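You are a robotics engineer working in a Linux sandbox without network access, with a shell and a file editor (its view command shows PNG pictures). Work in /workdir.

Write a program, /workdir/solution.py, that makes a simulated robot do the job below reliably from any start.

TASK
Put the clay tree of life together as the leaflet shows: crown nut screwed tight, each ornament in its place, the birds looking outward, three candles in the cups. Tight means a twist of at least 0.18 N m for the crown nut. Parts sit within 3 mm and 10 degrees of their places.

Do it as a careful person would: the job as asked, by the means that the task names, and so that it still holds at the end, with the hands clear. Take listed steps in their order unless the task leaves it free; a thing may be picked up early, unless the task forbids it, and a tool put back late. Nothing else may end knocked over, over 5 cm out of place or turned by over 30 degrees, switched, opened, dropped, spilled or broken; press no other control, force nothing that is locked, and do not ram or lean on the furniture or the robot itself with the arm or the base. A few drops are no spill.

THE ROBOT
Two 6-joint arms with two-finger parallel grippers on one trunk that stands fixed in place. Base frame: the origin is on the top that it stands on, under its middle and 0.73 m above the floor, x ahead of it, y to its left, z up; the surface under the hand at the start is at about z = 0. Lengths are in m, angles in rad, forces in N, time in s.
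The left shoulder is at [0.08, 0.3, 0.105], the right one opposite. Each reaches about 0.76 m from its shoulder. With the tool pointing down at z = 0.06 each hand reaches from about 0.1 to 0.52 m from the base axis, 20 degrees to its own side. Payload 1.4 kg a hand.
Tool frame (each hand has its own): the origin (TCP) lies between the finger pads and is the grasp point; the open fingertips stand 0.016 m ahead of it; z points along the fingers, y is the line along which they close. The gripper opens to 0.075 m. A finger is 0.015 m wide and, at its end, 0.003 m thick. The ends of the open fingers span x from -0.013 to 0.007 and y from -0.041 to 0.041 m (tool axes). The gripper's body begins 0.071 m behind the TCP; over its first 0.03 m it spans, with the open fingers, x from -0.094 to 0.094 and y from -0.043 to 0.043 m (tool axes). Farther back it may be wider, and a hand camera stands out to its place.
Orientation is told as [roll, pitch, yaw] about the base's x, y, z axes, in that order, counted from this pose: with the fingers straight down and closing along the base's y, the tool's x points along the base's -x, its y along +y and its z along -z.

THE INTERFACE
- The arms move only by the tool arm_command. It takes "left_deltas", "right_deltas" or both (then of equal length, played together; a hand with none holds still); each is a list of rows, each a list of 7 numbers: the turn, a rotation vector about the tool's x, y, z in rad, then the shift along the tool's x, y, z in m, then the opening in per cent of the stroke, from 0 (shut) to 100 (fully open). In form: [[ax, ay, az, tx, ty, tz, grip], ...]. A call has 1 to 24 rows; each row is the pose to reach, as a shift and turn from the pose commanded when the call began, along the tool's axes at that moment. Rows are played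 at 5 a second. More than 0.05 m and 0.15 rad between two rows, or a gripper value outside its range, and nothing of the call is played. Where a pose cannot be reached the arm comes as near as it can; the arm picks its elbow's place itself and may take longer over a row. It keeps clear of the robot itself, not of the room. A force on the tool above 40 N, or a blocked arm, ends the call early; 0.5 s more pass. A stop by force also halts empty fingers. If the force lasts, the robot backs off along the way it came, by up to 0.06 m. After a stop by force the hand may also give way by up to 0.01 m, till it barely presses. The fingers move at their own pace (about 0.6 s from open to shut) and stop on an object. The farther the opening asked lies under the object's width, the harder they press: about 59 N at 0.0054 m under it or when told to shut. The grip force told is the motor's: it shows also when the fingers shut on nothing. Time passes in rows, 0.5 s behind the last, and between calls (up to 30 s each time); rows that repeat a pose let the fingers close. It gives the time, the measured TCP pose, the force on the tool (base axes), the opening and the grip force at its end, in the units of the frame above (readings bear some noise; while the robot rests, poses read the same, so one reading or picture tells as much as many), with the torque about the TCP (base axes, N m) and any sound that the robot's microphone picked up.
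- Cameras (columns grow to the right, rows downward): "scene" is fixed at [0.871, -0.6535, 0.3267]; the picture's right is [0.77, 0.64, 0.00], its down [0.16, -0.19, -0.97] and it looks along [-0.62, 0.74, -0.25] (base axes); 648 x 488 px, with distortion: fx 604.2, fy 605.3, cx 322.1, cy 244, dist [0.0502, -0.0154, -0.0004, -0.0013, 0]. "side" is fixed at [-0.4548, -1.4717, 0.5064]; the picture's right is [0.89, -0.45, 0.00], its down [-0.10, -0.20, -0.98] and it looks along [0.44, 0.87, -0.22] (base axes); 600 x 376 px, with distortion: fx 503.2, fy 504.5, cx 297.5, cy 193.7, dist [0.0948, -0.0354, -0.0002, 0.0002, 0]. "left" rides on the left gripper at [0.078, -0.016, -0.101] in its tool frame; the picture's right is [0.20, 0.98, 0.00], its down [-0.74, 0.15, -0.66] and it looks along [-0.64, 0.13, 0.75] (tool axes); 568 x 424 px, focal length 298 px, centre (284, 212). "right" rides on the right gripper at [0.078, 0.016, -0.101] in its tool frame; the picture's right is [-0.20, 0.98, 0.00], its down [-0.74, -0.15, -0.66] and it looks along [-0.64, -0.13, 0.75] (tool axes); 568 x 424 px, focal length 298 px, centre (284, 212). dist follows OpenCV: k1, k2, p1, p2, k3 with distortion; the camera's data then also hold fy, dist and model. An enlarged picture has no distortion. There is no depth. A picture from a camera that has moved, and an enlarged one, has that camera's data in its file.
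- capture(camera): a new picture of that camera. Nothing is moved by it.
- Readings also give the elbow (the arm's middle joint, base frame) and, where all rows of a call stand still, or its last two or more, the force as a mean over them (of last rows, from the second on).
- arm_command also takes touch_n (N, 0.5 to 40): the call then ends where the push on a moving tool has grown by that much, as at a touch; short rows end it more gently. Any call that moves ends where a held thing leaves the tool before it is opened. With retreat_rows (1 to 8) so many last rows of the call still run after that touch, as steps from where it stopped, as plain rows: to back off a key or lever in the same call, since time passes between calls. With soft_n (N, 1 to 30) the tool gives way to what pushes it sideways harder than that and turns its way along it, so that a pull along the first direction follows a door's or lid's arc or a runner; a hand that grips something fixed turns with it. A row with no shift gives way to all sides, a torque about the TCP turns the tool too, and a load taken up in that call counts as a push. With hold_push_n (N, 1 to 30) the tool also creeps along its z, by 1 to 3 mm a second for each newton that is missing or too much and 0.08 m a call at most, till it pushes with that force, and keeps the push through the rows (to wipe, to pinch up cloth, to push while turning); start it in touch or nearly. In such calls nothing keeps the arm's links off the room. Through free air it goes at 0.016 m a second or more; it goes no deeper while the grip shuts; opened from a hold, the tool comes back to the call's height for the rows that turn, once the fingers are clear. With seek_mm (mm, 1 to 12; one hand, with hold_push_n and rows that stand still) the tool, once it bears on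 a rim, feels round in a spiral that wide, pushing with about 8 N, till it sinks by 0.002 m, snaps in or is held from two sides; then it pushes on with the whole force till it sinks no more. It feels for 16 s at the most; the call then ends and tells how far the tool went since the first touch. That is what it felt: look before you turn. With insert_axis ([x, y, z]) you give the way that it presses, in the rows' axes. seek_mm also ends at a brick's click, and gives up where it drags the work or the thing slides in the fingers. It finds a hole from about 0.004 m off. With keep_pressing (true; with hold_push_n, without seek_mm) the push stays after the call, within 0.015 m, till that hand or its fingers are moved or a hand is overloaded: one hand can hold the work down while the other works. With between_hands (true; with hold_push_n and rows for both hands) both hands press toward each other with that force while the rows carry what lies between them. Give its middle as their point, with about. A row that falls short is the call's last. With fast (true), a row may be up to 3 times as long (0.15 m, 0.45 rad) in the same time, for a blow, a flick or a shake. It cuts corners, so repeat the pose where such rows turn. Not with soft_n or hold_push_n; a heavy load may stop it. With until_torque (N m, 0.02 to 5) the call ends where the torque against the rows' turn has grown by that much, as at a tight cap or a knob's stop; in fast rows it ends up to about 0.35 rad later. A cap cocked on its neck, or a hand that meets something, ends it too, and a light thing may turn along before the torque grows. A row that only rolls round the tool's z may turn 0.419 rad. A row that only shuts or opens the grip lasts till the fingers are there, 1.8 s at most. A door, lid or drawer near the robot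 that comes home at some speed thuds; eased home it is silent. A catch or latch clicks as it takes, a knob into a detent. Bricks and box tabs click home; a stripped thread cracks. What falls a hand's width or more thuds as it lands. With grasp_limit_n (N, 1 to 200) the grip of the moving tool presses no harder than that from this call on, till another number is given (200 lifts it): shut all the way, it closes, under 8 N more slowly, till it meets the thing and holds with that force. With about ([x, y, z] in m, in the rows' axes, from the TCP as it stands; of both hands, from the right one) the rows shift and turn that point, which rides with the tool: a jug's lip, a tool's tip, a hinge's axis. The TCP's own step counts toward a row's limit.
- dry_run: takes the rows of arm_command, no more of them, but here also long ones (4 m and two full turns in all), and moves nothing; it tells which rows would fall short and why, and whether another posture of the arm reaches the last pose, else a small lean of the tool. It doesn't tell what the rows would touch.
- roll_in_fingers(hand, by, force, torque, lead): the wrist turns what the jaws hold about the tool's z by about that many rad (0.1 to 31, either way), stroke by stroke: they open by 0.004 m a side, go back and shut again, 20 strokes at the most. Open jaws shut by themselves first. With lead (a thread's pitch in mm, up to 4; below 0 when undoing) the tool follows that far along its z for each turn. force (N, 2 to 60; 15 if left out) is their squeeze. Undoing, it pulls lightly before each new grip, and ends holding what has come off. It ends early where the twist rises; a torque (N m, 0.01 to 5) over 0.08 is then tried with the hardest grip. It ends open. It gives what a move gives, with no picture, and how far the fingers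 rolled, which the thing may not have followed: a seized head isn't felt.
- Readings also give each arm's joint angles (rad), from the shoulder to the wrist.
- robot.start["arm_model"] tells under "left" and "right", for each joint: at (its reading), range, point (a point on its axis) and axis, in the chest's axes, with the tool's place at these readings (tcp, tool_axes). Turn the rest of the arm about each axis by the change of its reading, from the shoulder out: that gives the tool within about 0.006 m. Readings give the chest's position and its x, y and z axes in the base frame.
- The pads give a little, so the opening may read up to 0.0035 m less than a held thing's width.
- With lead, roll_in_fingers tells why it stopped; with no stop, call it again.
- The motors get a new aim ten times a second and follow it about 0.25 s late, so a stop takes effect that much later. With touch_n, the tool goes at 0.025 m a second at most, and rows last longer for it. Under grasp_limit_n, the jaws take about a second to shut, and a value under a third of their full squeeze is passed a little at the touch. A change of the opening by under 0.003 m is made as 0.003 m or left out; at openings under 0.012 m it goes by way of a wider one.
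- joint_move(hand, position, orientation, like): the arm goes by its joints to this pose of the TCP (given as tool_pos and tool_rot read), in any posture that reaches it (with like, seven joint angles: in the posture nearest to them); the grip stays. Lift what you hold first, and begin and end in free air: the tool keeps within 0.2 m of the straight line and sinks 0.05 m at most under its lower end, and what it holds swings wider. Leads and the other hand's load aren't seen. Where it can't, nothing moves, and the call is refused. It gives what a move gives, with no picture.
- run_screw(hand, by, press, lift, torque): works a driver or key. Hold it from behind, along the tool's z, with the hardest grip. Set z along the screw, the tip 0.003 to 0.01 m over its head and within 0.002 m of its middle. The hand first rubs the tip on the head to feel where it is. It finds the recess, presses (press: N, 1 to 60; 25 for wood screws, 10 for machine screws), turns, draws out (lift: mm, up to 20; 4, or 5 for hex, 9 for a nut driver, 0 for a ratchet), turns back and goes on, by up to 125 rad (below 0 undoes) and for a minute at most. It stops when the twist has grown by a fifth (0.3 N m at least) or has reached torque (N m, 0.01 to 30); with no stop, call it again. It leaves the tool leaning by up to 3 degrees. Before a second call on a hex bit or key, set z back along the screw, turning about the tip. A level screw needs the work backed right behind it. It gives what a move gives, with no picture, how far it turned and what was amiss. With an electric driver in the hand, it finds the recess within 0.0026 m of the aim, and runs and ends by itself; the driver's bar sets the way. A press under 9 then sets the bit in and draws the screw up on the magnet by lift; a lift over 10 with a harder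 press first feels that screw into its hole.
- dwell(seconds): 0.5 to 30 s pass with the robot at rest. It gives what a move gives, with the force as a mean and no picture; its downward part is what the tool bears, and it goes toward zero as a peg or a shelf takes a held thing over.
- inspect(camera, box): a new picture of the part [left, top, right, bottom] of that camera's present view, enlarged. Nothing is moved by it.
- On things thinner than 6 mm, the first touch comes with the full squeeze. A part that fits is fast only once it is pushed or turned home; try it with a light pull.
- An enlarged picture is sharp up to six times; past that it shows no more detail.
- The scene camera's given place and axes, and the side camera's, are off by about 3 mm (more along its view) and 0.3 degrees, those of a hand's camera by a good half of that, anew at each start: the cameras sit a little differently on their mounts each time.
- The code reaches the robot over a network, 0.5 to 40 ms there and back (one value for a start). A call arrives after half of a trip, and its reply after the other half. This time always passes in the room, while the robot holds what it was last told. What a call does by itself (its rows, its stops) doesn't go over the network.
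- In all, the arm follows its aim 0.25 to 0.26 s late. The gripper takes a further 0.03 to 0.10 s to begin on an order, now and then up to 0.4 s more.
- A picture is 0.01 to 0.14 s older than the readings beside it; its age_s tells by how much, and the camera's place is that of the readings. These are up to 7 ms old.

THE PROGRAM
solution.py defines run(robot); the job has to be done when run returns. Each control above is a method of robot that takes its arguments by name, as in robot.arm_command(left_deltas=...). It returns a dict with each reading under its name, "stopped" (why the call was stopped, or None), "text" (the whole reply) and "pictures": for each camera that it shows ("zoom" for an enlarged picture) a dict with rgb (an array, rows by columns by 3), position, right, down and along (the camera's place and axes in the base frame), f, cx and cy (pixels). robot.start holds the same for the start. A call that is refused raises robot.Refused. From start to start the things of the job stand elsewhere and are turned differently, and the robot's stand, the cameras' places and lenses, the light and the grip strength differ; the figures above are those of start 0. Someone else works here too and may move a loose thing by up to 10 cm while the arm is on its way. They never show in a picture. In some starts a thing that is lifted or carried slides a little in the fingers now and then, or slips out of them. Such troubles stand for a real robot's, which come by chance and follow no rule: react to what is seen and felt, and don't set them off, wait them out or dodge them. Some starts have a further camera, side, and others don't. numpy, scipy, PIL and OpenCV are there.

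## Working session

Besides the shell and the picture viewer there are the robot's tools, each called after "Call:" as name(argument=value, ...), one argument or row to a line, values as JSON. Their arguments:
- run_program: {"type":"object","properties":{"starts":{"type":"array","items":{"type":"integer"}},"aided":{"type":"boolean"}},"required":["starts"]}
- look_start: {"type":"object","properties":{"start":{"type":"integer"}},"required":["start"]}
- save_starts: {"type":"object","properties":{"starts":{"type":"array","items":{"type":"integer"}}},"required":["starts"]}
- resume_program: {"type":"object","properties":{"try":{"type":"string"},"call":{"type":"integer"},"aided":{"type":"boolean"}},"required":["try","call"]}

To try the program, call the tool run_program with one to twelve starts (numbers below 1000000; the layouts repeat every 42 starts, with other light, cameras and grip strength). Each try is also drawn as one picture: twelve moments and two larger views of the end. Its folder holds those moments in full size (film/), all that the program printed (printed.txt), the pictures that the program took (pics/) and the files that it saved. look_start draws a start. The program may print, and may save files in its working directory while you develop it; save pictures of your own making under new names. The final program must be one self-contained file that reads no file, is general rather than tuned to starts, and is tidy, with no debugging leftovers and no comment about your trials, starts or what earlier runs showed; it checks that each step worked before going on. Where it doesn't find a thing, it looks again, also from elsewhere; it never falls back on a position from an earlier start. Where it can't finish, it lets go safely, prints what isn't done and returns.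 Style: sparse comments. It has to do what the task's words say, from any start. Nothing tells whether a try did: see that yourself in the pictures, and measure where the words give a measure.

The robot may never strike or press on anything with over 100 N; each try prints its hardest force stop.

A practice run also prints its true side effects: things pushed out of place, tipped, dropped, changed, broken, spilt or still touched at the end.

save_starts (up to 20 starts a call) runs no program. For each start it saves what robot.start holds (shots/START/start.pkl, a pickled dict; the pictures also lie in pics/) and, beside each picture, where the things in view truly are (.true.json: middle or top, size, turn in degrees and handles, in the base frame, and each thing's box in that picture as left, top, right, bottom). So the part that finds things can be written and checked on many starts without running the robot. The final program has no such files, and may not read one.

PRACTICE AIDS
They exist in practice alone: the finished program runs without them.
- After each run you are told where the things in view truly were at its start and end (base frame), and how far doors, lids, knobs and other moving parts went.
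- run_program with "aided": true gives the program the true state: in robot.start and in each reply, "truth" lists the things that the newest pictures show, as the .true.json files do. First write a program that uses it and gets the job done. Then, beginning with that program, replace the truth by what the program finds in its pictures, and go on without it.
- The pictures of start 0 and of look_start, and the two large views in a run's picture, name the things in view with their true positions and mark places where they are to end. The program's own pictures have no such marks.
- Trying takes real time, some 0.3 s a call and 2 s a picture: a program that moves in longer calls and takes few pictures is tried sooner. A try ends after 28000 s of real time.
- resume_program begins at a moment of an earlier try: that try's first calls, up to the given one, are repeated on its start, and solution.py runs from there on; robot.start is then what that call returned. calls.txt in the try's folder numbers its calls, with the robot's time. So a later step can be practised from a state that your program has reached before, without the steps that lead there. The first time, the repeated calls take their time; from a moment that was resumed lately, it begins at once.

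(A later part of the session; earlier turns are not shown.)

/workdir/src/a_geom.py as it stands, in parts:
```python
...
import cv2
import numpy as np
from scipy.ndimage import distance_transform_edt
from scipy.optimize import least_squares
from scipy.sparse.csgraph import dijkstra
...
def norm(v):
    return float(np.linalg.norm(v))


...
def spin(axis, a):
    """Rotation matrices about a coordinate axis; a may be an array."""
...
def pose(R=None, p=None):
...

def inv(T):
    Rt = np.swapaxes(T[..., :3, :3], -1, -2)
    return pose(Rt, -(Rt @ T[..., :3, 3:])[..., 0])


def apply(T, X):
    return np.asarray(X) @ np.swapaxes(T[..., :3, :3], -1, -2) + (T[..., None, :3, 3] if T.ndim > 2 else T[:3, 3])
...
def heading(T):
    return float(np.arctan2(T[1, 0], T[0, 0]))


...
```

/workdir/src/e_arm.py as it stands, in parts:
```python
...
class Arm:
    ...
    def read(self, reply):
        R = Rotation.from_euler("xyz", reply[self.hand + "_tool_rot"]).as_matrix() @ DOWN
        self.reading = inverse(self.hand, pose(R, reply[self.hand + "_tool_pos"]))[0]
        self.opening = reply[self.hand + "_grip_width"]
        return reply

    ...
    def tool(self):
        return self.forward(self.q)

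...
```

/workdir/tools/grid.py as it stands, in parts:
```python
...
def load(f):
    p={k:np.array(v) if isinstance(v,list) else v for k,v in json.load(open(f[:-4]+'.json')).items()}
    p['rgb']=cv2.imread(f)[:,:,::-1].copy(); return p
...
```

```bash
cd /workdir; cat src/e_arm.py src/f_plan.py src/g_eyes.py src/h_hands.py
```

```text
# ---------------------------------------------------------------- arms

STROKE = 0.075
FRICTION_LAG = np.array([0.7, 3.0, 2.5, 7.0, 6.5, 6.5]) * 1e-3
# What the readings hide: joint offsets, sag per N m, turn and shift of the camera, turn and shift of the base.
FLAWS = np.r_[np.zeros(7), 1.1e-3, 1.1e-3, [0.012] * 3, np.zeros(12)]
FLAW_SPREAD = np.r_[[0.015] * 3, [0.05] * 3, 1e-5, 4e-4, 4e-4, [4e-3] * 3, [3e-3] * 3, [1.5e-3] * 3, [0.01] * 3, [8e-3] * 3]


def gravity_torques(hand, q):
    T, points, axes = chain(hand, q)
    masses = [(1, 1.4, (points[..., 1, :] + points[..., 2, :]) / 2), (2, 1.0, (points[..., 2, :] + points[..., 3, :]) / 2),
              (3, 0.8, (points[..., 3, :] + points[..., 4, :]) / 2), (5, 0.78, (T @ [-0.033, 0, -0.101, 1])[..., :3])]
    torques = np.zeros(np.shape(q))
    for last, mass, at in masses:
        lever = at[..., None, :] - points
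        torques += (np.arange(6) <= last) * 9.81 * mass * (lever[..., 0] * axes[..., 1] - lever[..., 1] * axes[..., 0])
    return torques


class Arm:
    """One arm, moved and read in true joints and poses."""

    def __init__(self, robot, hand):
        self.robot, self.hand = robot, hand
        self.side = SIDE[hand]
        self.home = np.array([0.35 * self.side, -0.3, 1.5, 1.2, 0, 0])
        self.grip = STROKE
        self.bias, self.sense = np.zeros(6), np.zeros(6)
        self.reply = self.read(robot.start)
        self.aim = forward(hand, self.reading)
        self.wide = View(robot.capture(camera=hand)["pictures"][hand])
        self.told_lens = inv(self.aim) @ self.wide.pose
        self.assume(FLAWS)

    def assume(self, flaws):
        self.flaws = flaws
        self.lens = nudged(np.eye(4), flaws[12:18]) @ self.told_lens
        self.base = nudged(np.eye(4), flaws[18:], BASE[self.hand])

    def read(self, reply):
        R = Rotation.from_euler("xyz", reply[self.hand + "_tool_rot"]).as_matrix() @ DOWN
        self.reading = inverse(self.hand, pose(R, reply[self.hand + "_tool_pos"]))[0]
        self.opening = reply[self.hand + "_grip_width"]
        return reply

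    def hidden(self, q):
        return self.flaws[:6] + self.flaws[6:12] * gravity_torques(self.hand, q)

    @property
    def q(self):
        return self.reading + self.hidden(self.reading)

    @property
    def tool(self):
        return self.forward(self.q)

    def forward(self, q):
        return self.base @ forward(self.hand, q)

    def solve(self, T):
        q, room = inverse(self.hand, inv(self.base) @ T)
        told = q - self.flaws[:6]
        return q, np.minimum(room, np.minimum(told - JOINT_LOW, JOINT_HIGH - told).min(-1))

    def balls(self, q, opening):
        """Middles and radii of the balls that fill links and hand, with a margin for all but the fingers."""
        T, points, axes = chain(self.hand, q)
        hand = hand_balls(self.hand, opening)
        X = np.concatenate([link_balls(points, axes), apply(T, hand[:, :3])], -2)
        return apply(self.base, X), np.r_[LINK_RADII + 0.008, hand[:, 3] + np.clip(hand[:, 3] - 0.005, 0, 0.005)]

    def fingers(self):
        return [(shape, self.tool @ pose(None, [0, side * self.opening / 2, 0])) for side, shape in FINGERS.items()]

    def look(self, around=None, margin=0.0):
        """A picture, enlarged on the given points if there are any."""
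        camera = self.tool @ self.lens
        if around is None:
            return View(self.robot.capture(camera=self.hand)["pictures"][self.hand], camera)
        X, size = np.maximum(apply(inv(camera), around), [-9, -9, 0.03]), self.wide.size
        uv = np.clip(self.wide.pixels(X), 0, size)
        share = np.clip(((np.ptp(uv, axis=0) + 2 * margin * self.wide.f / X[:, 2].mean()) / size).max(), 1 / 6, 1)
        low = np.clip((uv.min(0) + uv.max(0) - share * size) / 2, 0, (1 - share) * size)
        box = [int(v) for v in np.r_[low, low + share * size]]
        return View(self.robot.inspect(camera=self.hand, box=box)["pictures"]["zoom"], camera)

    def jump(self, q):
        """Goes to a posture by the robot's own path, which also sets the command anew."""
        told = q - self.hidden(q)
        self.sense = np.sign(told - self.reading)
        self.aim = forward(self.hand, told)
        angles = Rotation.from_matrix(self.aim[:3, :3] @ DOWN).as_euler("xyz")
        self.read(self.robot.joint_move(hand=self.hand, position=self.aim[:3, 3].tolist(), orientation=angles.tolist(),
                                        like=joints_to_reading(self.hand, told)))
        self.bias = np.zeros(6)

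    def send(self, aims, **options):
        """Plays commanded tool poses; tells whether they ran to their end."""
        for first in range(0, len(aims), 24):
            part = aims[first:first + 24]
            rows = [[*turn_of(D[:3, :3]).tolist(), *D[:3, 3].tolist(), float(np.clip(100 * self.grip / STROKE, 0, 100))]
                    for D in inv(self.aim) @ np.array(part)]
            self.reply = self.read(self.robot.arm_command(**{self.hand + "_deltas": rows}, **options))
            self.aim = part[-1]
            if self.reply["stopped"]:
                self.aim = forward(self.hand, self.reading + self.bias)
                return False
        return True

    def follow(self, postures, pace=1.0, rest=1, free=True, **options):
        """Goes through postures, ahead of the joints' friction. Only a move that ends in free air shows the sag."""
        corners = np.vstack([self.q, postures])
        path = np.vstack([np.linspace(a, b, int(np.abs(b - a).max() / 0.02) + 1, endpoint=False)
                          for a, b in zip(corners, corners[1:])] + [corners[-1]])
        T = forward(self.hand, path)
        turns = Rotation.from_matrix(T[1:, :3, :3] @ np.swapaxes(T[:-1, :3, :3], 1, 2)).magnitude()
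        effort = np.max([np.linalg.norm(np.diff(T[:, :3, 3], axis=0), axis=1) / 0.042, turns / 0.118,
                         np.abs(np.diff(path, axis=0)).max(1) / 0.16], 0)
        done = np.r_[0, np.cumsum(effort / pace + 1e-9)]
        for count in itertools.count(1):
            steps = np.minimum(1, np.minimum(np.arange(1, count + 1) * 0.6, np.arange(count, 0, -1) * 0.4))
            if steps.sum() >= done[-1]:
                break
        rows = np.array([np.interp(np.cumsum(steps) / steps.sum() * done[-1], done, joint) for joint in path.T]).T
        rows -= self.hidden(rows - self.flaws[:6])
        aims, anchor = [], self.reading
        for q in rows:
            moved = ((q - anchor) * self.sense > 0) | (np.abs(q - anchor) > 0.3 * FRICTION_LAG)
            self.sense, anchor = np.where(moved, np.sign(q - anchor), self.sense), np.where(moved, q, anchor)
            aims.append(forward(self.hand, np.clip(anchor + self.bias + FRICTION_LAG * self.sense, JOINT_LOW, JOINT_HIGH)))
        whole = self.send(aims + aims[-1:] * rest, **options)
        if whole and free:
            self.bias += 0.7 * np.clip(anchor - self.reading, -0.05, 0.05)
        return whole

    def line(self, T, pace=0.5, about=None, **options):
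        """Goes straight to a tool pose; about is a point of the tool that is to move straight."""
        start, about = self.tool, np.zeros(3) if about is None else about
        x = np.r_[gap(start, T)[:3], apply(T, about) - apply(start, about)]
        count = int(max(norm(x[:3]) / 0.05, norm(x[3:]) / 0.008)) + 1
        poses = np.array([nudged(start, x * k / count, apply(start, about)) for k in range(1, count + 1)])
        return self.follow(np.clip(self.solve(poses)[0], JOINT_LOW, JOINT_HIGH), pace, **options)

    def settle(self, T, tolerance, about=None, tries=3):
        about = np.zeros(3) if about is None else about
        for _ in range(tries):
            if norm(apply(T, about) - apply(self.tool, about)) < tolerance and norm(gap(self.tool, T)[:3]) < 0.03:
                return
            self.line(T, 0.4, about)

    def jaws(self, opening, squeeze=None, rows=1):
        self.grip = min(opening, STROKE)
        self.send([self.aim] * rows, **({} if squeeze is None else {"grasp_limit_n": squeeze}))


def calibrate(arm, sightings, foot, movable):
    """Finds the arm's flaws from sightings (joint readings, the foot's pose in the camera's frame, weights) and
    returns the foot's pose, which may shift on the table only if it is movable."""
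    readings = np.array([s[0] for s in sightings])
    torques = gravity_torques(arm.hand, readings)
    middle = pose(None, foot.kind.centre)
    seen = np.array([s[1] for s in sightings]) @ middle
    scatter = np.linalg.inv(information(2.5e-3, 6e-4))
    whitening = np.array([np.linalg.cholesky(np.linalg.inv(np.linalg.inv(s[2]) + scatter)).T for s in sightings])
    spread = np.r_[FLAW_SPREAD, np.array([0.3, 0.05, 0.05]) * (1 if movable else 1e-4)]

    def placed(x):
        return nudged(foot.pose, np.r_[0, 0, x[24:], 0])

    def misses(y):
        x = y * spread
        arm.assume(FLAWS + x[:24])
        found = arm.forward(readings + arm.flaws[:6] + arm.flaws[6:12] * torques) @ arm.lens @ seen
        true = placed(x) @ middle
        off = np.c_[Rotation.from_matrix(found[:, :3, :3] @ true[:3, :3].T).as_rotvec(), found[:, :3, 3] - true[:3, 3]]
        off = (whitening @ off[..., None])[..., 0]
        return np.r_[(off / (1 + (off ** 2).sum(1, keepdims=True) / 40) ** 0.25).ravel(), y]

    y = least_squares(misses, np.r_[(arm.flaws - FLAWS) / FLAW_SPREAD, 0, 0, 0], max_nfev=15).x
    misses(y)
    return placed(y * spread)


# ---------------------------------------------------------------- planning

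BACK = 0.045
SLACK = 0.015
JOINT_EFFORT = np.array([1.5, 1.5, 1.2, 0.7, 0.7, 0.5])


class Limb:
    """An arm in some postures, as an obstacle."""
    colour = None

    def __init__(self, arm, postures, margin):
        X, radii = arm.balls(np.array(postures), arm.opening)
        keep = (radii > 0.008) | (np.arange(len(radii)) % 3 == 0)
        self.middles, self.radii = X[:, keep].reshape(-1, 3), np.tile(radii[keep] + margin, len(X))
        self.points = np.vstack([self.middles - 0.09, self.middles + 0.09])

    def field(self, X):
        return (cdist(X, self.middles) - self.radii).min(1)


class Unseen:
    """All the room that things on the table and the leaflet might fill."""
    name, colour, points = "unseen", None, np.array([[-2, -2, 0], [2, 2, 0.3]])

    @staticmethod
    def field(X):
        return np.minimum(X[:, 2] - 0.155, np.maximum(0.87 * (0.43 - X[:, 0]) + 0.5 * X[:, 2], X[:, 2] - 0.28))


def clearance(arm, Q, opening, things, load=None):
    """How far links, hand and load (a kind, its pose in the tool's frame) keep from things, table and upper arm."""
    X, radii = arm.balls(Q, opening)
    body = slice(len(LINK_RADII) - 2, len(LINK_RADII) + 19)
    own = (np.linalg.norm(X[:, body, None] - X[:, None, :3], axis=-1) - radii[body, None] - radii[:3]).min((1, 2))
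    least = np.min([distances(things, X, radii), 2.5 * (X[..., 2] - radii).min(1) + 0.001, own], 0)
    if load is not None:
        X = apply(arm.forward(Q) @ load[1], load[0].balls)
        least = np.min([least, distances(things, X, 0.002), X[..., 2].min(1)], 0)
    return least


def stations(arm, kind, poses, rise, things, grasps=None, widths=None, wanted=None):
    """For each grasp and each pose of a part, the cost of taking it there and lifting it by rise, or the reverse."""
    grasps, widths = (kind.grasps, kind.widths) if grasps is None else (grasps, widths)
    tools = poses[None] @ grasps[:, None]
    stops = [tools, tools @ pose(None, -BACK * EZ), shifted(tools, rise * EZ)]
    Q, room = arm.solve(np.array(stops))
    room = room.min(0)
    ok = (room > 0.03) & (np.abs(Q - Q[0]).max((0, -1)) < 1.0)
    if wanted is not None:
        ok &= wanted[:, None]
    clear = np.zeros(ok.shape)
    for width in np.unique(widths):
        pick = np.nonzero(ok & (widths == width)[:, None])
        least = np.full(len(pick[0]), 0.04)
        for stop, share, opening in ((0, 1, SLACK), (1, 0.45, SLACK), (1, 1, SLACK), (2, 0.4, 0), (2, 1, 0)):
            live = least > 0.002
            if live.any():
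                q = (1 - share) * Q[0][pick][live] + share * Q[stop][pick][live]
                least[live] = np.minimum(least[live], clearance(arm, q, width + opening, things))
        clear[pick] = least
    reach = np.linalg.norm(tools[..., :2, 3] - arm.base[:2, 3], axis=-1)
    cost = 0.03 / np.maximum(room, 0.01) + 0.004 / np.maximum(clear, 1e-3) + 0.15 * np.abs(Q[0, ..., 4]) + 0.04 * Q[0, ..., 5] ** 2
    return np.where(clear > 0.002, cost + 3 * np.maximum(reach - 0.42, 0), np.inf)


def find_path(arm, goal, opening, things, load, rng):
    """Postures that lead to the goal at a safe distance from everything, or None."""
    ends = np.array([arm.q, goal])
    tips, tight = arm.forward(ends)[:, :3, 3], clearance(arm, ends, opening, things, load)

    def free(Q):
        away = cdist(arm.forward(Q)[:, :3, 3], tips)
        need = np.minimum((np.minimum(0.6 * tight, tight) - 0.001 + 0.18 * away).min(1), 0.022)
        return clearance(arm, Q, opening, things, load) > need

    def passable(a, b):
        Q = np.linspace(a, b, int(norm((b - a) * JOINT_EFFORT) / 0.045) + 3)[1:-1]
        return free(Q[::4]).all() and free(Q).all()

    if passable(*ends):
        return ends[1:]
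    for count, spread in ((60, 0.15), (150, 0.3), (400, 0.6)):
        along = np.clip(rng.uniform(-0.4, 1.4, (count, 1)), 0, 1)
        nodes = ends[0] + along * (ends[1] - ends[0]) + rng.normal(size=(count, 6)) * rng.uniform(0, spread, (count, 1))
        nodes[:, 1] -= rng.uniform(0, 2 * spread + 0.2, count)
        nodes = np.clip(nodes, JOINT_LOW + 0.12, JOINT_HIGH - 0.12)
        nodes = np.vstack([ends, nodes[free(nodes) & (arm.solve(arm.forward(nodes))[1] > 0.03)]])
        lengths = cdist(nodes * JOINT_EFFORT, nodes * JOINT_EFFORT) + 0.1
        tried = np.zeros(lengths.shape, bool)
        for _ in range(2 * count):
            far, before = dijkstra(lengths, indices=1, return_predecessors=True)
            if far[0] > 1e3:
                break
            way = [0]
            while way[-1] != 1:
                way.append(before[way[-1]])
            for a, b in zip(way, way[1:]):
                if not tried[a, b] and not passable(nodes[a], nodes[b]):
                    lengths[a, b] = lengths[b, a] = 1e6
                    break
                tried[a, b] = True
            else:
                return nodes[way[1:]]
    return None


# ---------------------------------------------------------------- moving about and looking

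class Trouble(Exception):
    """A step did not go as planned."""


class Table:
    """The arms and the things on the table, as far as they are known."""

    def __init__(self, robot):
        self.robot = robot
        self.rng = np.random.default_rng(1)
        self.kinds = make_kinds()
        self.arms = [Arm(robot, hand) for hand in HANDS]
        self.things = [Thing(Unseen, fixed=True)]
        self.foot = None

    def other(self, arm):
        return self.arms[arm is self.arms[0]]

    def obstacles(self, *without):
        frame = [Thing(self.kinds["arm mount"], arm.base @ pose(None, BASE[arm.hand])) for arm in self.arms]
        return frame + [Thing(self.kinds["pole"])] + [t for t in self.things if not any(t.carried_by(w) for w in without)]

    def neighbour(self, arm, postures=None, margin=0.015):
        other = self.other(arm)
        return [Thing(Limb(other, [other.q] if postures is None else postures, margin))]

    def move(self, thing, T):
        change = T @ inv(thing.pose)
        for t in self.things:
            if t.carried_by(thing):
                t.pose = change @ t.pose

    def travel(self, arm, q, load=None, may_clear=True):
        """Moves an arm to a posture; the other arm goes home first if it is in the way and may be sent."""
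        held = load and inv(arm.tool) @ load.pose
        carried, opening = load and (load.kind, held), max(arm.grip, arm.opening)
        if may_clear and distances(self.neighbour(arm, margin=0.05), *arm.balls(np.linspace(arm.q, q, 8), opening)).min() < 0.02:
            self.park(self.other(arm))
        path = find_path(arm, q, opening, self.obstacles(load) + self.neighbour(arm), carried, self.rng)
        if path is None:
            raise Trouble("no free way for the arm")
        whole = arm.follow(path, rest=2)
        if load:
            self.move(load, arm.tool @ held)
        if not whole:
            raise Trouble(f"the arm was stopped: {arm.reply['stopped']}")

    def park(self, arm):
        if np.abs(arm.q - arm.home).max() > 0.1:
            self.travel(arm, arm.home, may_clear=False)

    def viewpoints(self, arm, target, near, far, without=(), steep=(25, 90), beside=None, count=4000):
        """Postures in which the camera has the target in plain view, and the directions it looks along.
        The other arm is taken to be at home unless its postures are given."""
        rng, out = self.rng, target - BASE[arm.hand]
        slope = np.arcsin(rng.uniform(*np.sin(np.radians(steep)), count))
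        R = spin(2, rng.normal(np.arctan2(out[1], out[0]), 1.2, count)) @ spin(1, np.pi / 2 + slope)
        R = R @ spin(2, rng.normal(np.pi / 2, 1.0, count))
        eyes = target - R[..., 2] * rng.uniform(near, far, (count, 1))
        Q, room = arm.solve(pose(R @ spin(0, -rng.uniform(0.2, 0.35, count)), eyes) @ inv(arm.lens))
        Q, eyes = Q[room > 0.1][:400], eyes[room > 0.1][:400]
        if not len(Q):
            return Q, eyes
        beside = [self.other(arm).home] if beside is None else beside
        rays = unit(eyes - target)
        sight = target + rays[:, None] * np.geomspace(0.012, 0.85 * np.linalg.norm(eyes - target, axis=1), 24).T[..., None]
        links = arm.balls(Q, STROKE)[0][:, :len(LINK_RADII) - 3]
        ok = np.linalg.norm(sight[:, :, None] - links[:, None], axis=-1).min((1, 2)) > 0.07
        screens = [t for t in self.obstacles(*without) if t.kind is not Unseen] + self.neighbour(arm, beside[:1], -0.004)
        ok &= distances(screens, sight, 0.0) > 0.005
        ok &= clearance(arm, Q, STROKE, self.obstacles() + self.neighbour(arm, beside)) > 0.025
        return Q[ok], -rays[ok]

    def fit(self, arm, views, thing, belief, reaches=(6, 4, 2, 1), T=None, start=None):
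        near = [t for t in self.things if t is not thing and t.kind.colour is not None
                and norm(t.centre - thing.centre) < t.kind.radius + thing.kind.radius + 0.08]
        others = [(t.kind.shape, t.pose) for t in near] + (arm.fingers() if arm else [])
        return Fit(views, thing.kind.shape, thing.pose if T is None else T, belief, others, reaches, thing.kind.centre, start)

    def learn(self, arm, movable):
        """Learns the arm's flaws by looking at the foot from many sides."""
        foot, sightings, visited = self.foot, [], []
        arm.grip = STROKE
        self.park(self.other(arm))
        for _ in range(12):
            Q = np.vstack([self.viewpoints(arm, foot.centre, 0.2, far, [foot])[0] for far in (0.3, 0.45)])
            if len(sightings) == 7 or not len(Q):
                break
            distance = np.linalg.norm((arm.forward(Q) @ arm.lens)[:, :3, 3] - foot.centre, axis=1)
            merit = -3 * distance - 0.15 * np.linalg.norm((Q - arm.q) * JOINT_EFFORT, axis=1)
            if visited:
                merit += cdist(Q * [2, 1, 1, 1.3, 1.3, 0.6], np.array(visited) * [2, 1, 1, 1.3, 1.3, 0.6]).min(1)
            visited.append(Q[np.argmax(merit)])
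            try:
                self.travel(arm, visited[-1])
            except Trouble:
                continue
            view = arm.look(apply(foot.pose, foot.kind.points), 0.008 if len(sightings) > 1 else 0.04)
            fit = self.fit(arm, [view], foot, information(0.12, 0.04), (35, 25, 16, 10, 6, 4, 2, 1))
            if fit.score > 0.45:
                sightings.append((arm.reading, inv(view.pose) @ fit.pose, fit.weights))
                self.move(foot, calibrate(arm, sightings, foot, movable))
        return len(sightings) >= 4


# ---------------------------------------------------------------- taking and placing

class Place:
    """Where a part is to sit (mm, in its host's frame), and how deep it goes in or on."""

    def __init__(self, name, kind, host, at, depth, yaw=0.0):
        self.name, self.kind, self.on, self.part = name, kind, host, None
        self.seat, self.depth = pose(spin(2, yaw), np.array(at) * MM), depth * MM
        self.rise = self.depth + 0.012

    @property
    def pose(self):
        return self.seat if self.on is None else self.on.part.pose @ self.seat


def leaflet_steps(kinds):
    """The leaflet's steps. The foot's -y is its front and its -x the left."""
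    def step(name, kind, host, at, depth, yaw=0.0):
        steps.append(Place(name, kinds[kind], host, at, depth, yaw))
        return steps[-1]

    steps = []
    base = step("foot", "foot", None, (0, 0, 0), 0)
    sides = (("left", -1), ("right", 1))
    for kind, row, y in (("pomegranate", "front", -41), ("cactus", "back", 41)):
        for side, s in sides:
            step(f"{row} {side} {kind}", kind, base, (36 * s, y, 21.9), 15)
    long = step("long bough", "long bough", base, (0, 0, 51.4), 97.6)
    for kind, (side, s) in zip(("pink flower", "orange flower"), sides):
        step(kind, kind, long, (90 * s, 0, 18.8), 15)
    step("bead", "bead", base, (0, 0, 77.4), 71.6)
    short = step("short bough", "short bough", base, (0, 0, 113.4), 35.6)
    crown = step("crown nut", "crown nut", base, (0, 0, 139.4), 9.6)
    for kind, (side, s) in zip(("teal bird", "yellow bird"), sides):
        step(kind, kind, short, (52 * s, 0, 26.5), 15, np.pi * (s < 0))
    step("top candle", "candle", crown, (0, 0, 18), 16)
    for side, s in sides:
        step(f"{side} candle", "candle", long, (135 * s, 0, 38), 16)
    return steps
```

```bash
cd /workdir; cat tmp/xlib.py tmp/x2.py tools/harness.py tools/build.py tools/offline.py
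```

```text
def setup(robot, leaf):
    robot = Counted(robot)
    job = Table(robot)
    _fit = job.fit
    def fit(arm, views, thing, *a, **k):
        f = _fit(arm, views, thing, *a, **k)
        if not QUIET: print('     fit', thing.kind.name, round(f.score, 2), f.count, gap(thing.pose, f.pose) * 1e3)
        return f
    job.fit = fit
    job.steps = {p.name: p for p in leaflet_steps(job.kinds)}
    if STATE:
        st = load_state(job, STATE)
        for t, s in zip(job.things, st['things']):
            if s[4]: t.place = job.steps[s[4]]; t.place.part = t
    else:
        for a in job.arms: a.jump(a.home)
        TT = truth_things(job.kinds, robot.start['truth'])
        job.foot = next(t for t in TT if t.kind.name == 'foot'); job.things.append(job.foot)
        F0 = job.foot.pose
        for i, a in enumerate(job.arms):
            print(job.learn(a, i == 0), job.foot.pose[:3, 3] * 1e3, heading(job.foot.pose) / DEG); print(a.flaws.reshape(4, 6) * 1e3)
        for t in TT:
            if t is not job.foot: t.pose = job.foot.pose @ inv(F0) @ t.pose
        job.things = TT + [Thing(job.kinds['leaflet'], pose(None, [*leaf, 0]), True)]
        for a in job.arms: job.park(a)
        job.foot.place = job.steps['foot']; job.foot.place.part = job.foot
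        save_state(job, 'learned')
    return job
QUIET = False
def tinfo(job, name):
    return [(t['centre'], t['yaw'], t['tilt']) for t in job.robot.last.get('truth', []) if NAMES[t['name']] == name]
def choose(job, place, arms=None, only=None):
    best = (np.inf,)
    for thing in [t for t in job.things if t.kind is place.kind and t.host is None]:
        k = thing.kind
        for arm in arms or job.arms:
            obs = job.obstacles(thing) + job.neighbour(arm, [job.other(arm).home])
            a = stations(arm, k, thing.pose @ k.copies, 0.025, obs); b = stations(arm, k, place.pose @ k.copies, place.rise, obs)
            c = a.min(1) + b.min(1) + k.awkward; g = np.argmin(c)
            if c[g] < best[0]: best = (c[g], arm, thing, g, k.copies[np.argmin(a[g])], k.copies[np.argmin(b[g])])
    print(place.name, 'cost', round(best[0], 2), *([best[1].hand, best[3], 'tilt', round(angle(best[2].kind.grasps[best[3]][:3, 2], -EZ) / DEG)] if len(best) > 1 else []))
    return best[1:]
def take(job, arm, thing, g, copy):
    kind = thing.kind; grasp = copy @ kind.grasps[g]
    arm.grip = kind.widths[g] + SLACK
    job.travel(arm, arm.solve(thing.pose @ grasp @ pose(None, -BACK * EZ))[0])
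    view = arm.look(apply(thing.pose, kind.points), 0.015)
    f = job.fit(arm, [view], thing, information([0.01, 0.01, 0.1], [0.008, 0.008, 0.0015]), (12, 8, 5, 3, 2, 1)); draw(view, [(kind.shape, f.pose)], 'pick ' + kind.name, arm.fingers())
    job.move(thing, f.pose); goal = thing.pose @ grasp
    arm.line(goal); print('   at grasp', gap(goal, arm.tool) * 1e3); arm.settle(goal, 0.0012)
    arm.jaws(0, kind.squeeze); print('   closed', arm.opening, kind.widths[g], gap(goal, arm.tool) * 1e3, arm.reply[arm.hand + '_gripper_force'], job.robot.t)
    held = inv(arm.tool) @ thing.pose; held[1, 3] -= apply(held, apply(grasp, np.zeros(3)))[1]
    goal = shifted(arm.tool, 0.025 * EZ); arm.line(goal); print('   lifted', gap(goal, arm.tool) * 1e3, arm.opening, arm.reply[arm.hand + '_ft_force'], arm.bias * 1e3)
    job.move(thing, arm.tool @ held)
def post(job, arm, thing, place, postures):
    """The other arm goes to where it sees the mouth from the side."""
    eye = job.other(arm); mouth = apply(place.pose, (place.depth + 0.002) * EZ)
    own = mouth - (arm.forward(postures[0]) @ arm.lens)[:3, 3]
    Q, rays = job.viewpoints(eye, mouth, 0.17, 0.45, [thing], (8, 40), postures, 6000)
    cross = np.abs(np.cross(unit(rays * [1, 1, 0]), unit(own * [1, 1, 0]))[:, 2])
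    far = np.linalg.norm((eye.forward(Q) @ eye.lens)[:, :3, 3] - mouth, axis=1)
    cost = -4 * np.minimum(cross, 0.9) + 3 * far - 2 * rays[:, 2] + 0.3 * np.linalg.norm((Q - eye.q) * JOINT_EFFORT, axis=1)
    k = np.argmin(cost); print('   post', len(Q), 'cross', round(cross[k], 2), 'far', round(far[k], 2), 'elev', round(np.arcsin(-rays[k, 2]) / DEG))
    eye.grip = STROKE; job.travel(eye, Q[k], may_clear=False)
def watch(job, arm, thing, place, copy, held, name):
    job.move(thing, arm.tool @ held); host = place.on.part; goal = place.pose @ copy
    near = apply(thing.pose, thing.kind.points); near = near[np.linalg.norm(near[:, :2] - goal[:2, 3], axis=1) < 0.07]
    pts = np.vstack([near, apply(shifted(place.pose, (place.depth - 0.025) * EZ), [[.02, .02, 0], [-.02, -.02, 0], [.02, -.02, 0], [-.02, .02, 0]])])
    views = [a.look(pts, 0.01) for a in (arm, job.other(arm))]
    for view in views:
        h = job.fit(arm, [view], host, information([0.005, 0.005, 0.01], 0.002), (6, 4, 2, 1, 0.6))
        view.pose = host.pose @ inv(h.pose) @ view.pose
    f = job.fit(arm, views, thing, information([0.05, 0.1, 0.05], 0.003, arm.tool[:3, :3]), (6, 4, 2, 1, 0.6)); job.move(thing, f.pose)
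    for view in views: draw(view, [(thing.kind.shape, f.pose), (host.kind.shape, host.pose)], name + ' ' + thing.kind.name, arm.fingers())
    print('  ', name, 'part-goal', gap(goal, thing.pose) * 1e3, 'F', arm.reply[arm.hand + '_ft_force'], 'w', arm.opening, 't', job.robot.t)
    return inv(arm.tool) @ thing.pose, goal
def put(job, arm, thing, place, copy, release=True, stages=(0.005, 0.02)):
    held = inv(arm.tool) @ thing.pose; goal = place.pose @ copy
    job.travel(arm, arm.solve(shifted(goal, place.rise * EZ) @ inv(held))[0], thing)
    arm.line(shifted(goal, (place.depth + 0.007) * EZ) @ inv(held), 0.3, held[:3, 3])
    post(job, arm, thing, place, [arm.q, arm.solve(goal @ inv(held))[0]])
    held, goal = watch(job, arm, thing, place, copy, held, 'high')
    for k in range(4):
        if thing.kind.round: goal = pose(swing(thing.pose[:3, 2], goal[:3, 2]) @ thing.pose[:3, :3], goal[:3, 3]); copy = inv(place.pose) @ goal
        T = shifted(goal, (place.depth + 0.003) * EZ) @ inv(held); arm.line(T, 0.3, held[:3, 3]); print('   ctl', gap(T @ held, arm.tool @ held) * 1e3)
        held, goal = watch(job, arm, thing, place, copy, held, 'hover')
        if norm(gap(goal, thing.pose)[3:5]) < 0.0007: break
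    for z in sorted({max(place.depth - d, 0) for d in stages} | {-0.001}, reverse=True):
        T = shifted(goal, z * EZ) @ inv(held); arm.line(T, 0.25, held[:3, 3], free=False); e = gap(T @ held, arm.tool @ held); print('   down', round(z * 1e3), e * 1e3, arm.reply['stopped'])
        watch(job, arm, thing, place, copy, held, 'down')
        if e[5] > 0.006: print('STALL'); return False
    if release: let_go(job, arm, thing, place, copy)
    return True
def let_go(job, arm, thing, place, copy):
    arm.jaws(arm.opening + SLACK); arm.line(arm.tool @ pose(None, -BACK * EZ))
    job.move(thing, place.pose @ copy); thing.host, thing.place, place.part = place.on.part, place, thing
    if 'bough' in thing.kind.name: thing.pose = place.pose
    view = arm.look(apply(thing.pose, thing.kind.points), 0.02)
    f = job.fit(arm, [view], thing, information(0.05, 0.003)); draw(view, [(thing.kind.shape, f.pose)], 'left ' + thing.kind.name, arm.fingers())
    arm.jaws(arm.grip); print('   truth', tinfo(job, thing.kind.name), 'foot', tinfo(job, 'foot'), 't', job.robot.t)
    save_state(job, place.name)
def do(job, name, **kw):
    place = job.steps[name]; arm, thing, g, c, d = choose(job, place)
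    take(job, arm, thing, g, c); d = d @ inv(c); return put(job, arm, thing, place, d, **kw), arm, thing, d
QUIET = True
def rot(T, a, c): return nudged(T, np.r_[0, 0, a, 0, 0, 0], c)
def span(job, arm, T, c, thing):
    A = np.arange(-40, 41) * 5 * DEG
    Q, room = arm.solve(np.array([rot(T, a, c) for a in A]))
    ok = (room > 0.05) & (clearance(arm, Q, 0.045, job.obstacles(thing) + job.neighbour(arm)) > 0.004)
    lo = hi = 40
    while lo > 0 and ok[lo - 1]: lo -= 1
    while hi < 80 and ok[hi + 1]: hi += 1
    return A[lo], A[hi]
def rep(job, arm, tag):
    r = arm.reply; h = arm.hand
    print('  ', tag, 'F', r[h + '_ft_force'], 'T', r[h + '_wrist_torque'], 'z', round(arm.tool[2, 3] * 1e3, 1), r['stopped'], [l for l in r['text'].split('\n') if 'sound' in l or 'hear' in l])
def run(robot):
    job = setup(robot, (0.53, 0.04))
    place = job.steps['crown nut']; thing = next(t for t in job.things if t.kind.name == 'crown nut')
    arm = min(job.arms, key=lambda a: norm(a.tool[:3, 3] - thing.centre))
    held = inv(arm.tool) @ thing.pose; c = place.pose[:3, 3]
    thing.pose = pose(spin(2, heading(thing.pose)), [c[0], c[1], thing.pose[2, 3]])
    T0 = thing.pose @ inv(held)
    lo, hi = span(job, arm, T0, c, thing); print('span', lo / DEG, hi / DEG)
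    dz = 0
    for k in range(14):
        arm.line(shifted(rot(T0, hi, c), dz * EZ), 1.0, held[:3, 3])
        arm.jaws(0, 12); rep(job, arm, 'shut')
        for a in ((hi + lo) / 2, lo):
            T = shifted(rot(T0, a, c), (dz - 0.001) * EZ); arm.line(T, 1.0, held[:3, 3], free=False); rep(job, arm, str(gap(T @ held, arm.tool @ held) * 1e3))
        arm.jaws(0.045)
        view = job.other(arm).look(apply(thing.pose, thing.kind.points), 0.03); f = job.fit(arm, [view], thing, information(0.01, [0.002, 0.002, 0.004])); draw(view, [(thing.kind.shape, f.pose)], 'stroke')
        dz = f.pose[2, 3] - thing.pose[2, 3]
        arm.jaws(0.045); print(k, round(f.pose[2, 3] * 1e3, 1), tinfo(job, 'crown nut'), tinfo(job, 'short bough')[0][1], tinfo(job, 'foot'), job.robot.t)
        save_state(job, 'stroke')
        if k and abs(wrap((tinfo(job, 'crown nut')[0][1] - before - tinfo(job, 'foot')[0][1]) * DEG)) < 0.1: break
        before = tinfo(job, 'crown nut')[0][1] - tinfo(job, 'foot')[0][1]


# ---- development harness
import pickle, time, base64, zlib, os, sys, traceback
np.set_printoptions(precision=1, suppress=True, linewidth=170)
SHOTS = []
def draw(view, items, name, others=()):
    im = view.rgb[:, :, ::-1].astype(np.uint8).copy()
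    for k, (s, T) in enumerate(items):
        h = [o for j, (s2, P) in enumerate(list(items) + list(others)) if j != k for o in outlines(view, s2, P)]
        X, n, a, b = contour(view, s, T, h, 5)
        for p in view.pixels(X): cv2.circle(im, (int(p[0] * 16 - 8), int(p[1] * 16 - 8)), 14, (255, 255, 255), -1, cv2.LINE_AA, 4)
    SHOTS.append(name)
    cv2.imwrite(f"d{len(SHOTS):03d}_{name.replace(' ', '_')}.jpg", im)
class Counted:
    def __init__(s, robot): s._r = robot; s.n = 0; s.t = 0; s.log = []
    def __getattr__(s, k):
        f = getattr(s._r, k)
        if k in ('start', 'Refused'): return f
        def g(**kw):
            r = f(**kw); s.n += 1; s.t = r.get('time_s', s.t); s.last = r
            return r
        return g
NAMES = {'tree foot': 'foot', 'long bough': 'long bough', 'short bough': 'short bough', 'clay pomegranate': 'pomegranate', 'clay cactus': 'cactus',
         'clay flower': 'pink flower', 'clay bird': 'teal bird', 'purple candle': 'candle', 'trunk bead': 'bead', 'crown nut': 'crown nut'}
def truth_things(kinds, TT):
    out = []
    for t in TT:
        k = kinds[NAMES[t['name']]]
        if t['tilt'] == 0: T = pose(spin(2, t['yaw'] * DEG), [*t['centre'][:2], 0])
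        else:
            R = spin(2, t['yaw'] * DEG) @ spin(0, t['tilt'] * DEG); T = pose(R, np.array(t['centre']) - R @ k.centre)
        out.append(Thing(k, T))
    return out
def save_state(job, name):
    st = dict(things=[(t.kind.name, t.pose, t.fixed, job.things.index(t.host) if t.host else None, getattr(t, 'place', None) and t.place.name) for t in job.things if t.kind is not Unseen],
              arms=[{k: v for k, v in a.__dict__.items() if k in ('flaws', 'aim', 'bias', 'sense', 'grip', 'parked', 'told_lens')} for a in job.arms], call=job.robot.n)
    pickle.dump(st, open(f'state_{job.robot.n:04d}_{name.replace(" ", "_")}.pkl', 'wb'))
def load_state(job, blob):
    st = pickle.loads(zlib.decompress(base64.b64decode(blob)))
    job.things = [Thing(job.kinds[n], T, f) for n, T, f, h, p in st['things']]
    for t, s in zip(job.things, st['things']): t.host = None if s[3] is None else job.things[s[3]]
    job.foot = next(t for t in job.things if t.kind.name == 'foot')
    for a, d in zip(job.arms, st['arms']): a.__dict__.update(d); a.assume(a.flaws)
    job.robot.n += st['call']
    return st
#!/usr/bin/env python
"""build.py [script.py [state.pkl]] -> solution.py (final form without arguments)"""
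import sys,glob,base64,zlib
src=''.join(open(f).read() for f in sorted(glob.glob('/workdir/src/?_*.py')))
if len(sys.argv)>1:
    src+=open('/workdir/tools/harness.py').read()
    src+='\nSTATE = %r\n'%(base64.b64encode(zlib.compress(open(sys.argv[2],'rb').read())).decode() if len(sys.argv)>2 else None)
    src+=open(sys.argv[1]).read()
compile(src,'solution.py','exec')
open('/workdir/solution.py','w').write(src); print(src.count('\n'),'lines')
"""offline.py start [seed slip shove]: runs solution.py on the stand-in"""
import sys,os,time,shutil
os.environ['OMP_NUM_THREADS']=os.environ['OPENBLAS_NUM_THREADS']='1'
s=int(sys.argv[1]); d=f'/workdir/tmp/off{s}'; shutil.rmtree(d,ignore_errors=True); os.makedirs(d); os.chdir(d)
exec(compile(open('/workdir/solution.py').read(),'/workdir/solution.py','exec')); exec(compile(open('/workdir/tools/fake.py').read(),'/workdir/tools/fake.py','exec'))
_a=[float(v) for v in sys.argv[2:]]+[0,0,0]
FAKE=Fake(s,make_kinds(),int(_a[0]),slip=_a[1],shove=_a[2]); _t=time.time()
run(FAKE)
print('EVENTS',FAKE.events); print('HITS',len(FAKE.hits),FAKE.hits[:8]); print('start',s,'sim',round(FAKE.t),'calls',FAKE.calls,'pics',FAKE.pics,'real',round(time.time()-_t))
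```

```bash
cd /workdir; python - <<'E'
import re
s=open('src/a_geom.py').read()
s=s.replace('''def inv(T):
    Rt = np.swapaxes(T[..., :3, :3], -1, -2)
    return pose(Rt, -(Rt @ T[..., :3, 3:])[..., 0])


''','')
s=s.replace("import numpy as np\n","import numpy as np\nfrom numpy.linalg import inv\n")
open('src/a_geom.py','w').write(s)
E
sed -i 's/np.linalg.inv(/inv(/g' src/*.py
ls runs/017_start35 runs/017_start35/*.pkl | head -40; python - <<'E'
import pickle,glob,numpy as np
np.set_printoptions(precision=4,suppress=True,linewidth=170)
f=glob.glob('/workdir/runs/017_start35/**/state_0249*',recursive=True)[0]; print(f)
st=pickle.load(open(f,'rb'))
for t in st['things']: print(t[0],t[1][:3,3],np.abs(t[1][:3,:3]@t[1][:3,:3].T-np.eye(3)).max(),t[3],t[4])
E
tail -20 runs/017_start35/printed.txt; cat tmp/x1.py | tail -30
```

```text
runs/017_start35/state_0249_stroke1.pkl

runs/017_start35:
calls.txt
d001_high_crown_nut.jpg
d002_high_crown_nut.jpg
d003_hover_crown_nut.jpg
d004_hover_crown_nut.jpg
d005_down_crown_nut.jpg
d006_down_crown_nut.jpg
d007_down_crown_nut.jpg
d008_down_crown_nut.jpg
d009_down_crown_nut.jpg
d010_down_crown_nut.jpg
d011_turn_crown_nut.jpg
d012_turn_crown_nut.jpg
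d013_turn_crown_nut.jpg
d014_turn_crown_nut.jpg
d015_turn_crown_nut.jpg
d016_turn_crown_nut.jpg
d017_turn_crown_nut.jpg
d018_turn_crown_nut.jpg
d019_open_crown_nut.jpg
d020_open_crown_nut.jpg
film
film.png
pics
printed.txt
solution.py
state_0249_stroke1.pkl
/workdir/runs/017_start35/state_0249_stroke1.pkl
foot [0.3067 0.0333 0.    ] 5.162432703542663e-10 None foot
long bough [0.3067 0.0333 0.0514] 5.162432703542663e-10 0 long bough
bead [0.3067 0.0333 0.0774] 0.04754898287276865 0 bead
short bough [0.3067 0.0333 0.1134] 5.162432703542663e-10 0 short bough
cactus [0.3465 0.0706 0.0219] 0.005466828662422429 0 back left cactus
pomegranate [0.2645 0.0679 0.0219] 0.5088591466925729 0 front left pomegranate
pink flower [ 0.4653 -0.0042  0.    ] 5.162432703542663e-10 None None
teal bird [0.3532 0.4507 0.007 ] 5.162434923988712e-10 None None
teal bird [0.1624 0.3039 0.007 ] 5.162432703542663e-10 None None
pink flower [0.3767 0.2184 0.    ] 5.162432703542663e-10 None None
cactus [0.3946 0.3537 0.    ] 5.162432703542663e-10 None None
pomegranate [0.1667 0.3421 0.    ] 5.162434923988712e-10 None None
candle [ 0.5571 -0.2398  0.    ] 5.162432703542663e-10 None None
candle [0.1843 0.0543 0.    ] 5.162434923988712e-10 None None
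candle [ 0.1802 -0.3768  0.    ] 5.162432703542663e-10 None None
crown nut [0.3076 0.0338 0.143 ] 1.837993745218651e+21 None None
leaflet [0.53 0.04 0.  ] 0.0 None None
   down 6 [ 1.8 -1.5  4.9  0.1  0.9  1. ]
    F [2.3, -1.1, 0.6] T [0.0, 0.03, 0.04] z 171.3 None []
   down part-goal [ 7.7 17.7 -2.  -1.2  0.9  5.9] F [2.3, -1.1, 0.6] w 0.0291 t 280.9
   down 4 [-0.7 -3.3  4.  -0.3  0.9  1.8]
    F [0.8, -1.6, 4.4] T [0.22, 0.08, 0.01] z 170.2 None []
   down part-goal [-13.3  23.9  42.7  -1.4   0.7   5. ] F [0.8, -1.6, 4.4] w 0.0291 t 282.0
   turn [ 2.8 -5.9 20.4  0.4  1.6  1.8]
    F [0.8, -0.3, 3.7] T [-0.1, 0.05, 0.04] z 170.2 None []
   turn part-goal [   3.6 -105.9 -526.4    4.     1.1    5. ] F [0.8, -0.3, 3.7] w 0.0291 t 285.1
   turn [ 0.7 -6.8 17.5  1.1  1.5  1.5]
    F [2.2, -1.1, 2.8] T [0.03, 0.09, 0.07] z 169.8 None []
   turn part-goal [    4.3    -5.7 -1073.4     1.1     1.5     5.5] F [2.2, -1.1, 2.8] w 0.0291 t 288.2
   turn [-0.6 -5.9 19.2  1.1  0.5  1.3]
    F [-0.5, 1.1, -3.1] T [-0.06, 0.05, 0.02] z 169.7 None []
   turn part-goal [    4.4    -5.  -1617.1     1.1     0.5     5.3] F [-0.5, 1.1, -3.1] w 0.0291 t 291.3
   turn [ 2.9 -8.6 20.   2.3  0.   0.9]
    F [-0.1, 0.8, 2.0] T [0.15, 0.22, 0.02] z 169.3 None []
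   turn part-goal [   11.     -1.8 -2161.6     2.3     0.      4.9] F [-0.1, 0.8, 2.0] w 0.0291 t 294.4
   open part-goal [    8.      6.8 -2169.6     1.      0.5     3.6] F [-2.5, 0.4, -0.5] w 0.0451 t 295.5
[([0.307, 0.025, 0.161], -53.0, 0)] [([0.307, 0.024, 0.133], 91.0, 0)] [([0.307, 0.025, 0.075], -89.0, 0)]
def run(robot):
    robot = Counted(robot)
    job = Table(robot)
    for a in job.arms: a.jump(a.home); a.parked = True
    TT = truth_things(job.kinds, robot.start['truth'])
    job.foot = next(t for t in TT if t.kind.name == 'foot'); job.things.append(job.foot)
    _fit = job.fit
    def fit(arm, views, thing, *a, **k):
        f = _fit(arm, views, thing, *a, **k); print('  fit', thing.kind.name, round(f.score, 2), f.count, gap(thing.pose, f.pose) * 1e3, 't', robot.t)
        draw(views[0], [(thing.kind.shape, f.pose)], thing.kind.name); return f
    job.fit = fit
    for i, a in enumerate(job.arms):
        print(job.learn(a, i == 0), job.foot.pose[:3, 3] * 1e3, heading(job.foot.pose) / DEG); print(a.flaws.reshape(4, 6) * 1e3)
    job.things = TT + [Thing(job.kinds['leaflet'], pose(None, [0.53, 0.04, 0]), True)]
    for a in job.arms: job.park(a)
    save_state(job, 'learned')
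    # control test
    arm = job.arms[0]; rng = np.random.default_rng(0)
    for k in range(6):
        T = pose(spin(2, rng.uniform(-1.5, 0)) @ DOWN @ spin(1, -rng.uniform(20, 50) * DEG), [rng.uniform(.25, .35), rng.uniform(0.1, .2), 0.17])
        job.travel(arm, arm.solve(T)[0]); print('travel', gap(T, arm.tool) * 1e3, arm.bias * 1e3)
        for d in ([0, 0, -.015], [0, 0, 0], [0, 0, 0], [.002, 0, 0], [0, .002, 0], [0, 0, -.007], [0, 0, -.015]):
            T = shifted(T, d); arm.line(T, 0.3); print('   ', np.array(d) * 1e3, gap(T, arm.tool) * 1e3, arm.bias * 1e3, arm.reply['left_ft_force'])
    print(robot.t, robot.n)
```

```bash
cd /workdir; python - <<'E'
s=open('tmp/x2.py').read()
s=s.replace('''    arm = min(job.arms, key=lambda a: norm(a.tool[:3, 3] - thing.centre))
    held = inv(arm.tool) @ thing.pose; c = place.pose[:3, 3]
    thing.pose = pose(spin(2, heading(thing.pose)), [c[0], c[1], thing.pose[2, 3]])
    T0 = thing.pose @ inv(held)
''','''    c = place.pose[:3, 3]; thing.pose = pose(None, [c[0], c[1], 0.143])
    for t in job.things:
        if t.host: t.pose = t.place.pose
    arm = min(job.arms, key=lambda a: norm(a.tool[:3, 3] - thing.centre))
    held = inv(arm.tool) @ thing.pose; print(held * 1e3)
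    T0 = arm.tool
''')
open('tmp/x2.py','w').write(s)
E
cat tmp/xlib.py tmp/x2.py > tmp/x.py; python tools/build.py tmp/x.py runs/017_start35/state_0249_stroke1.pkl
```

```text
1331 lines
```

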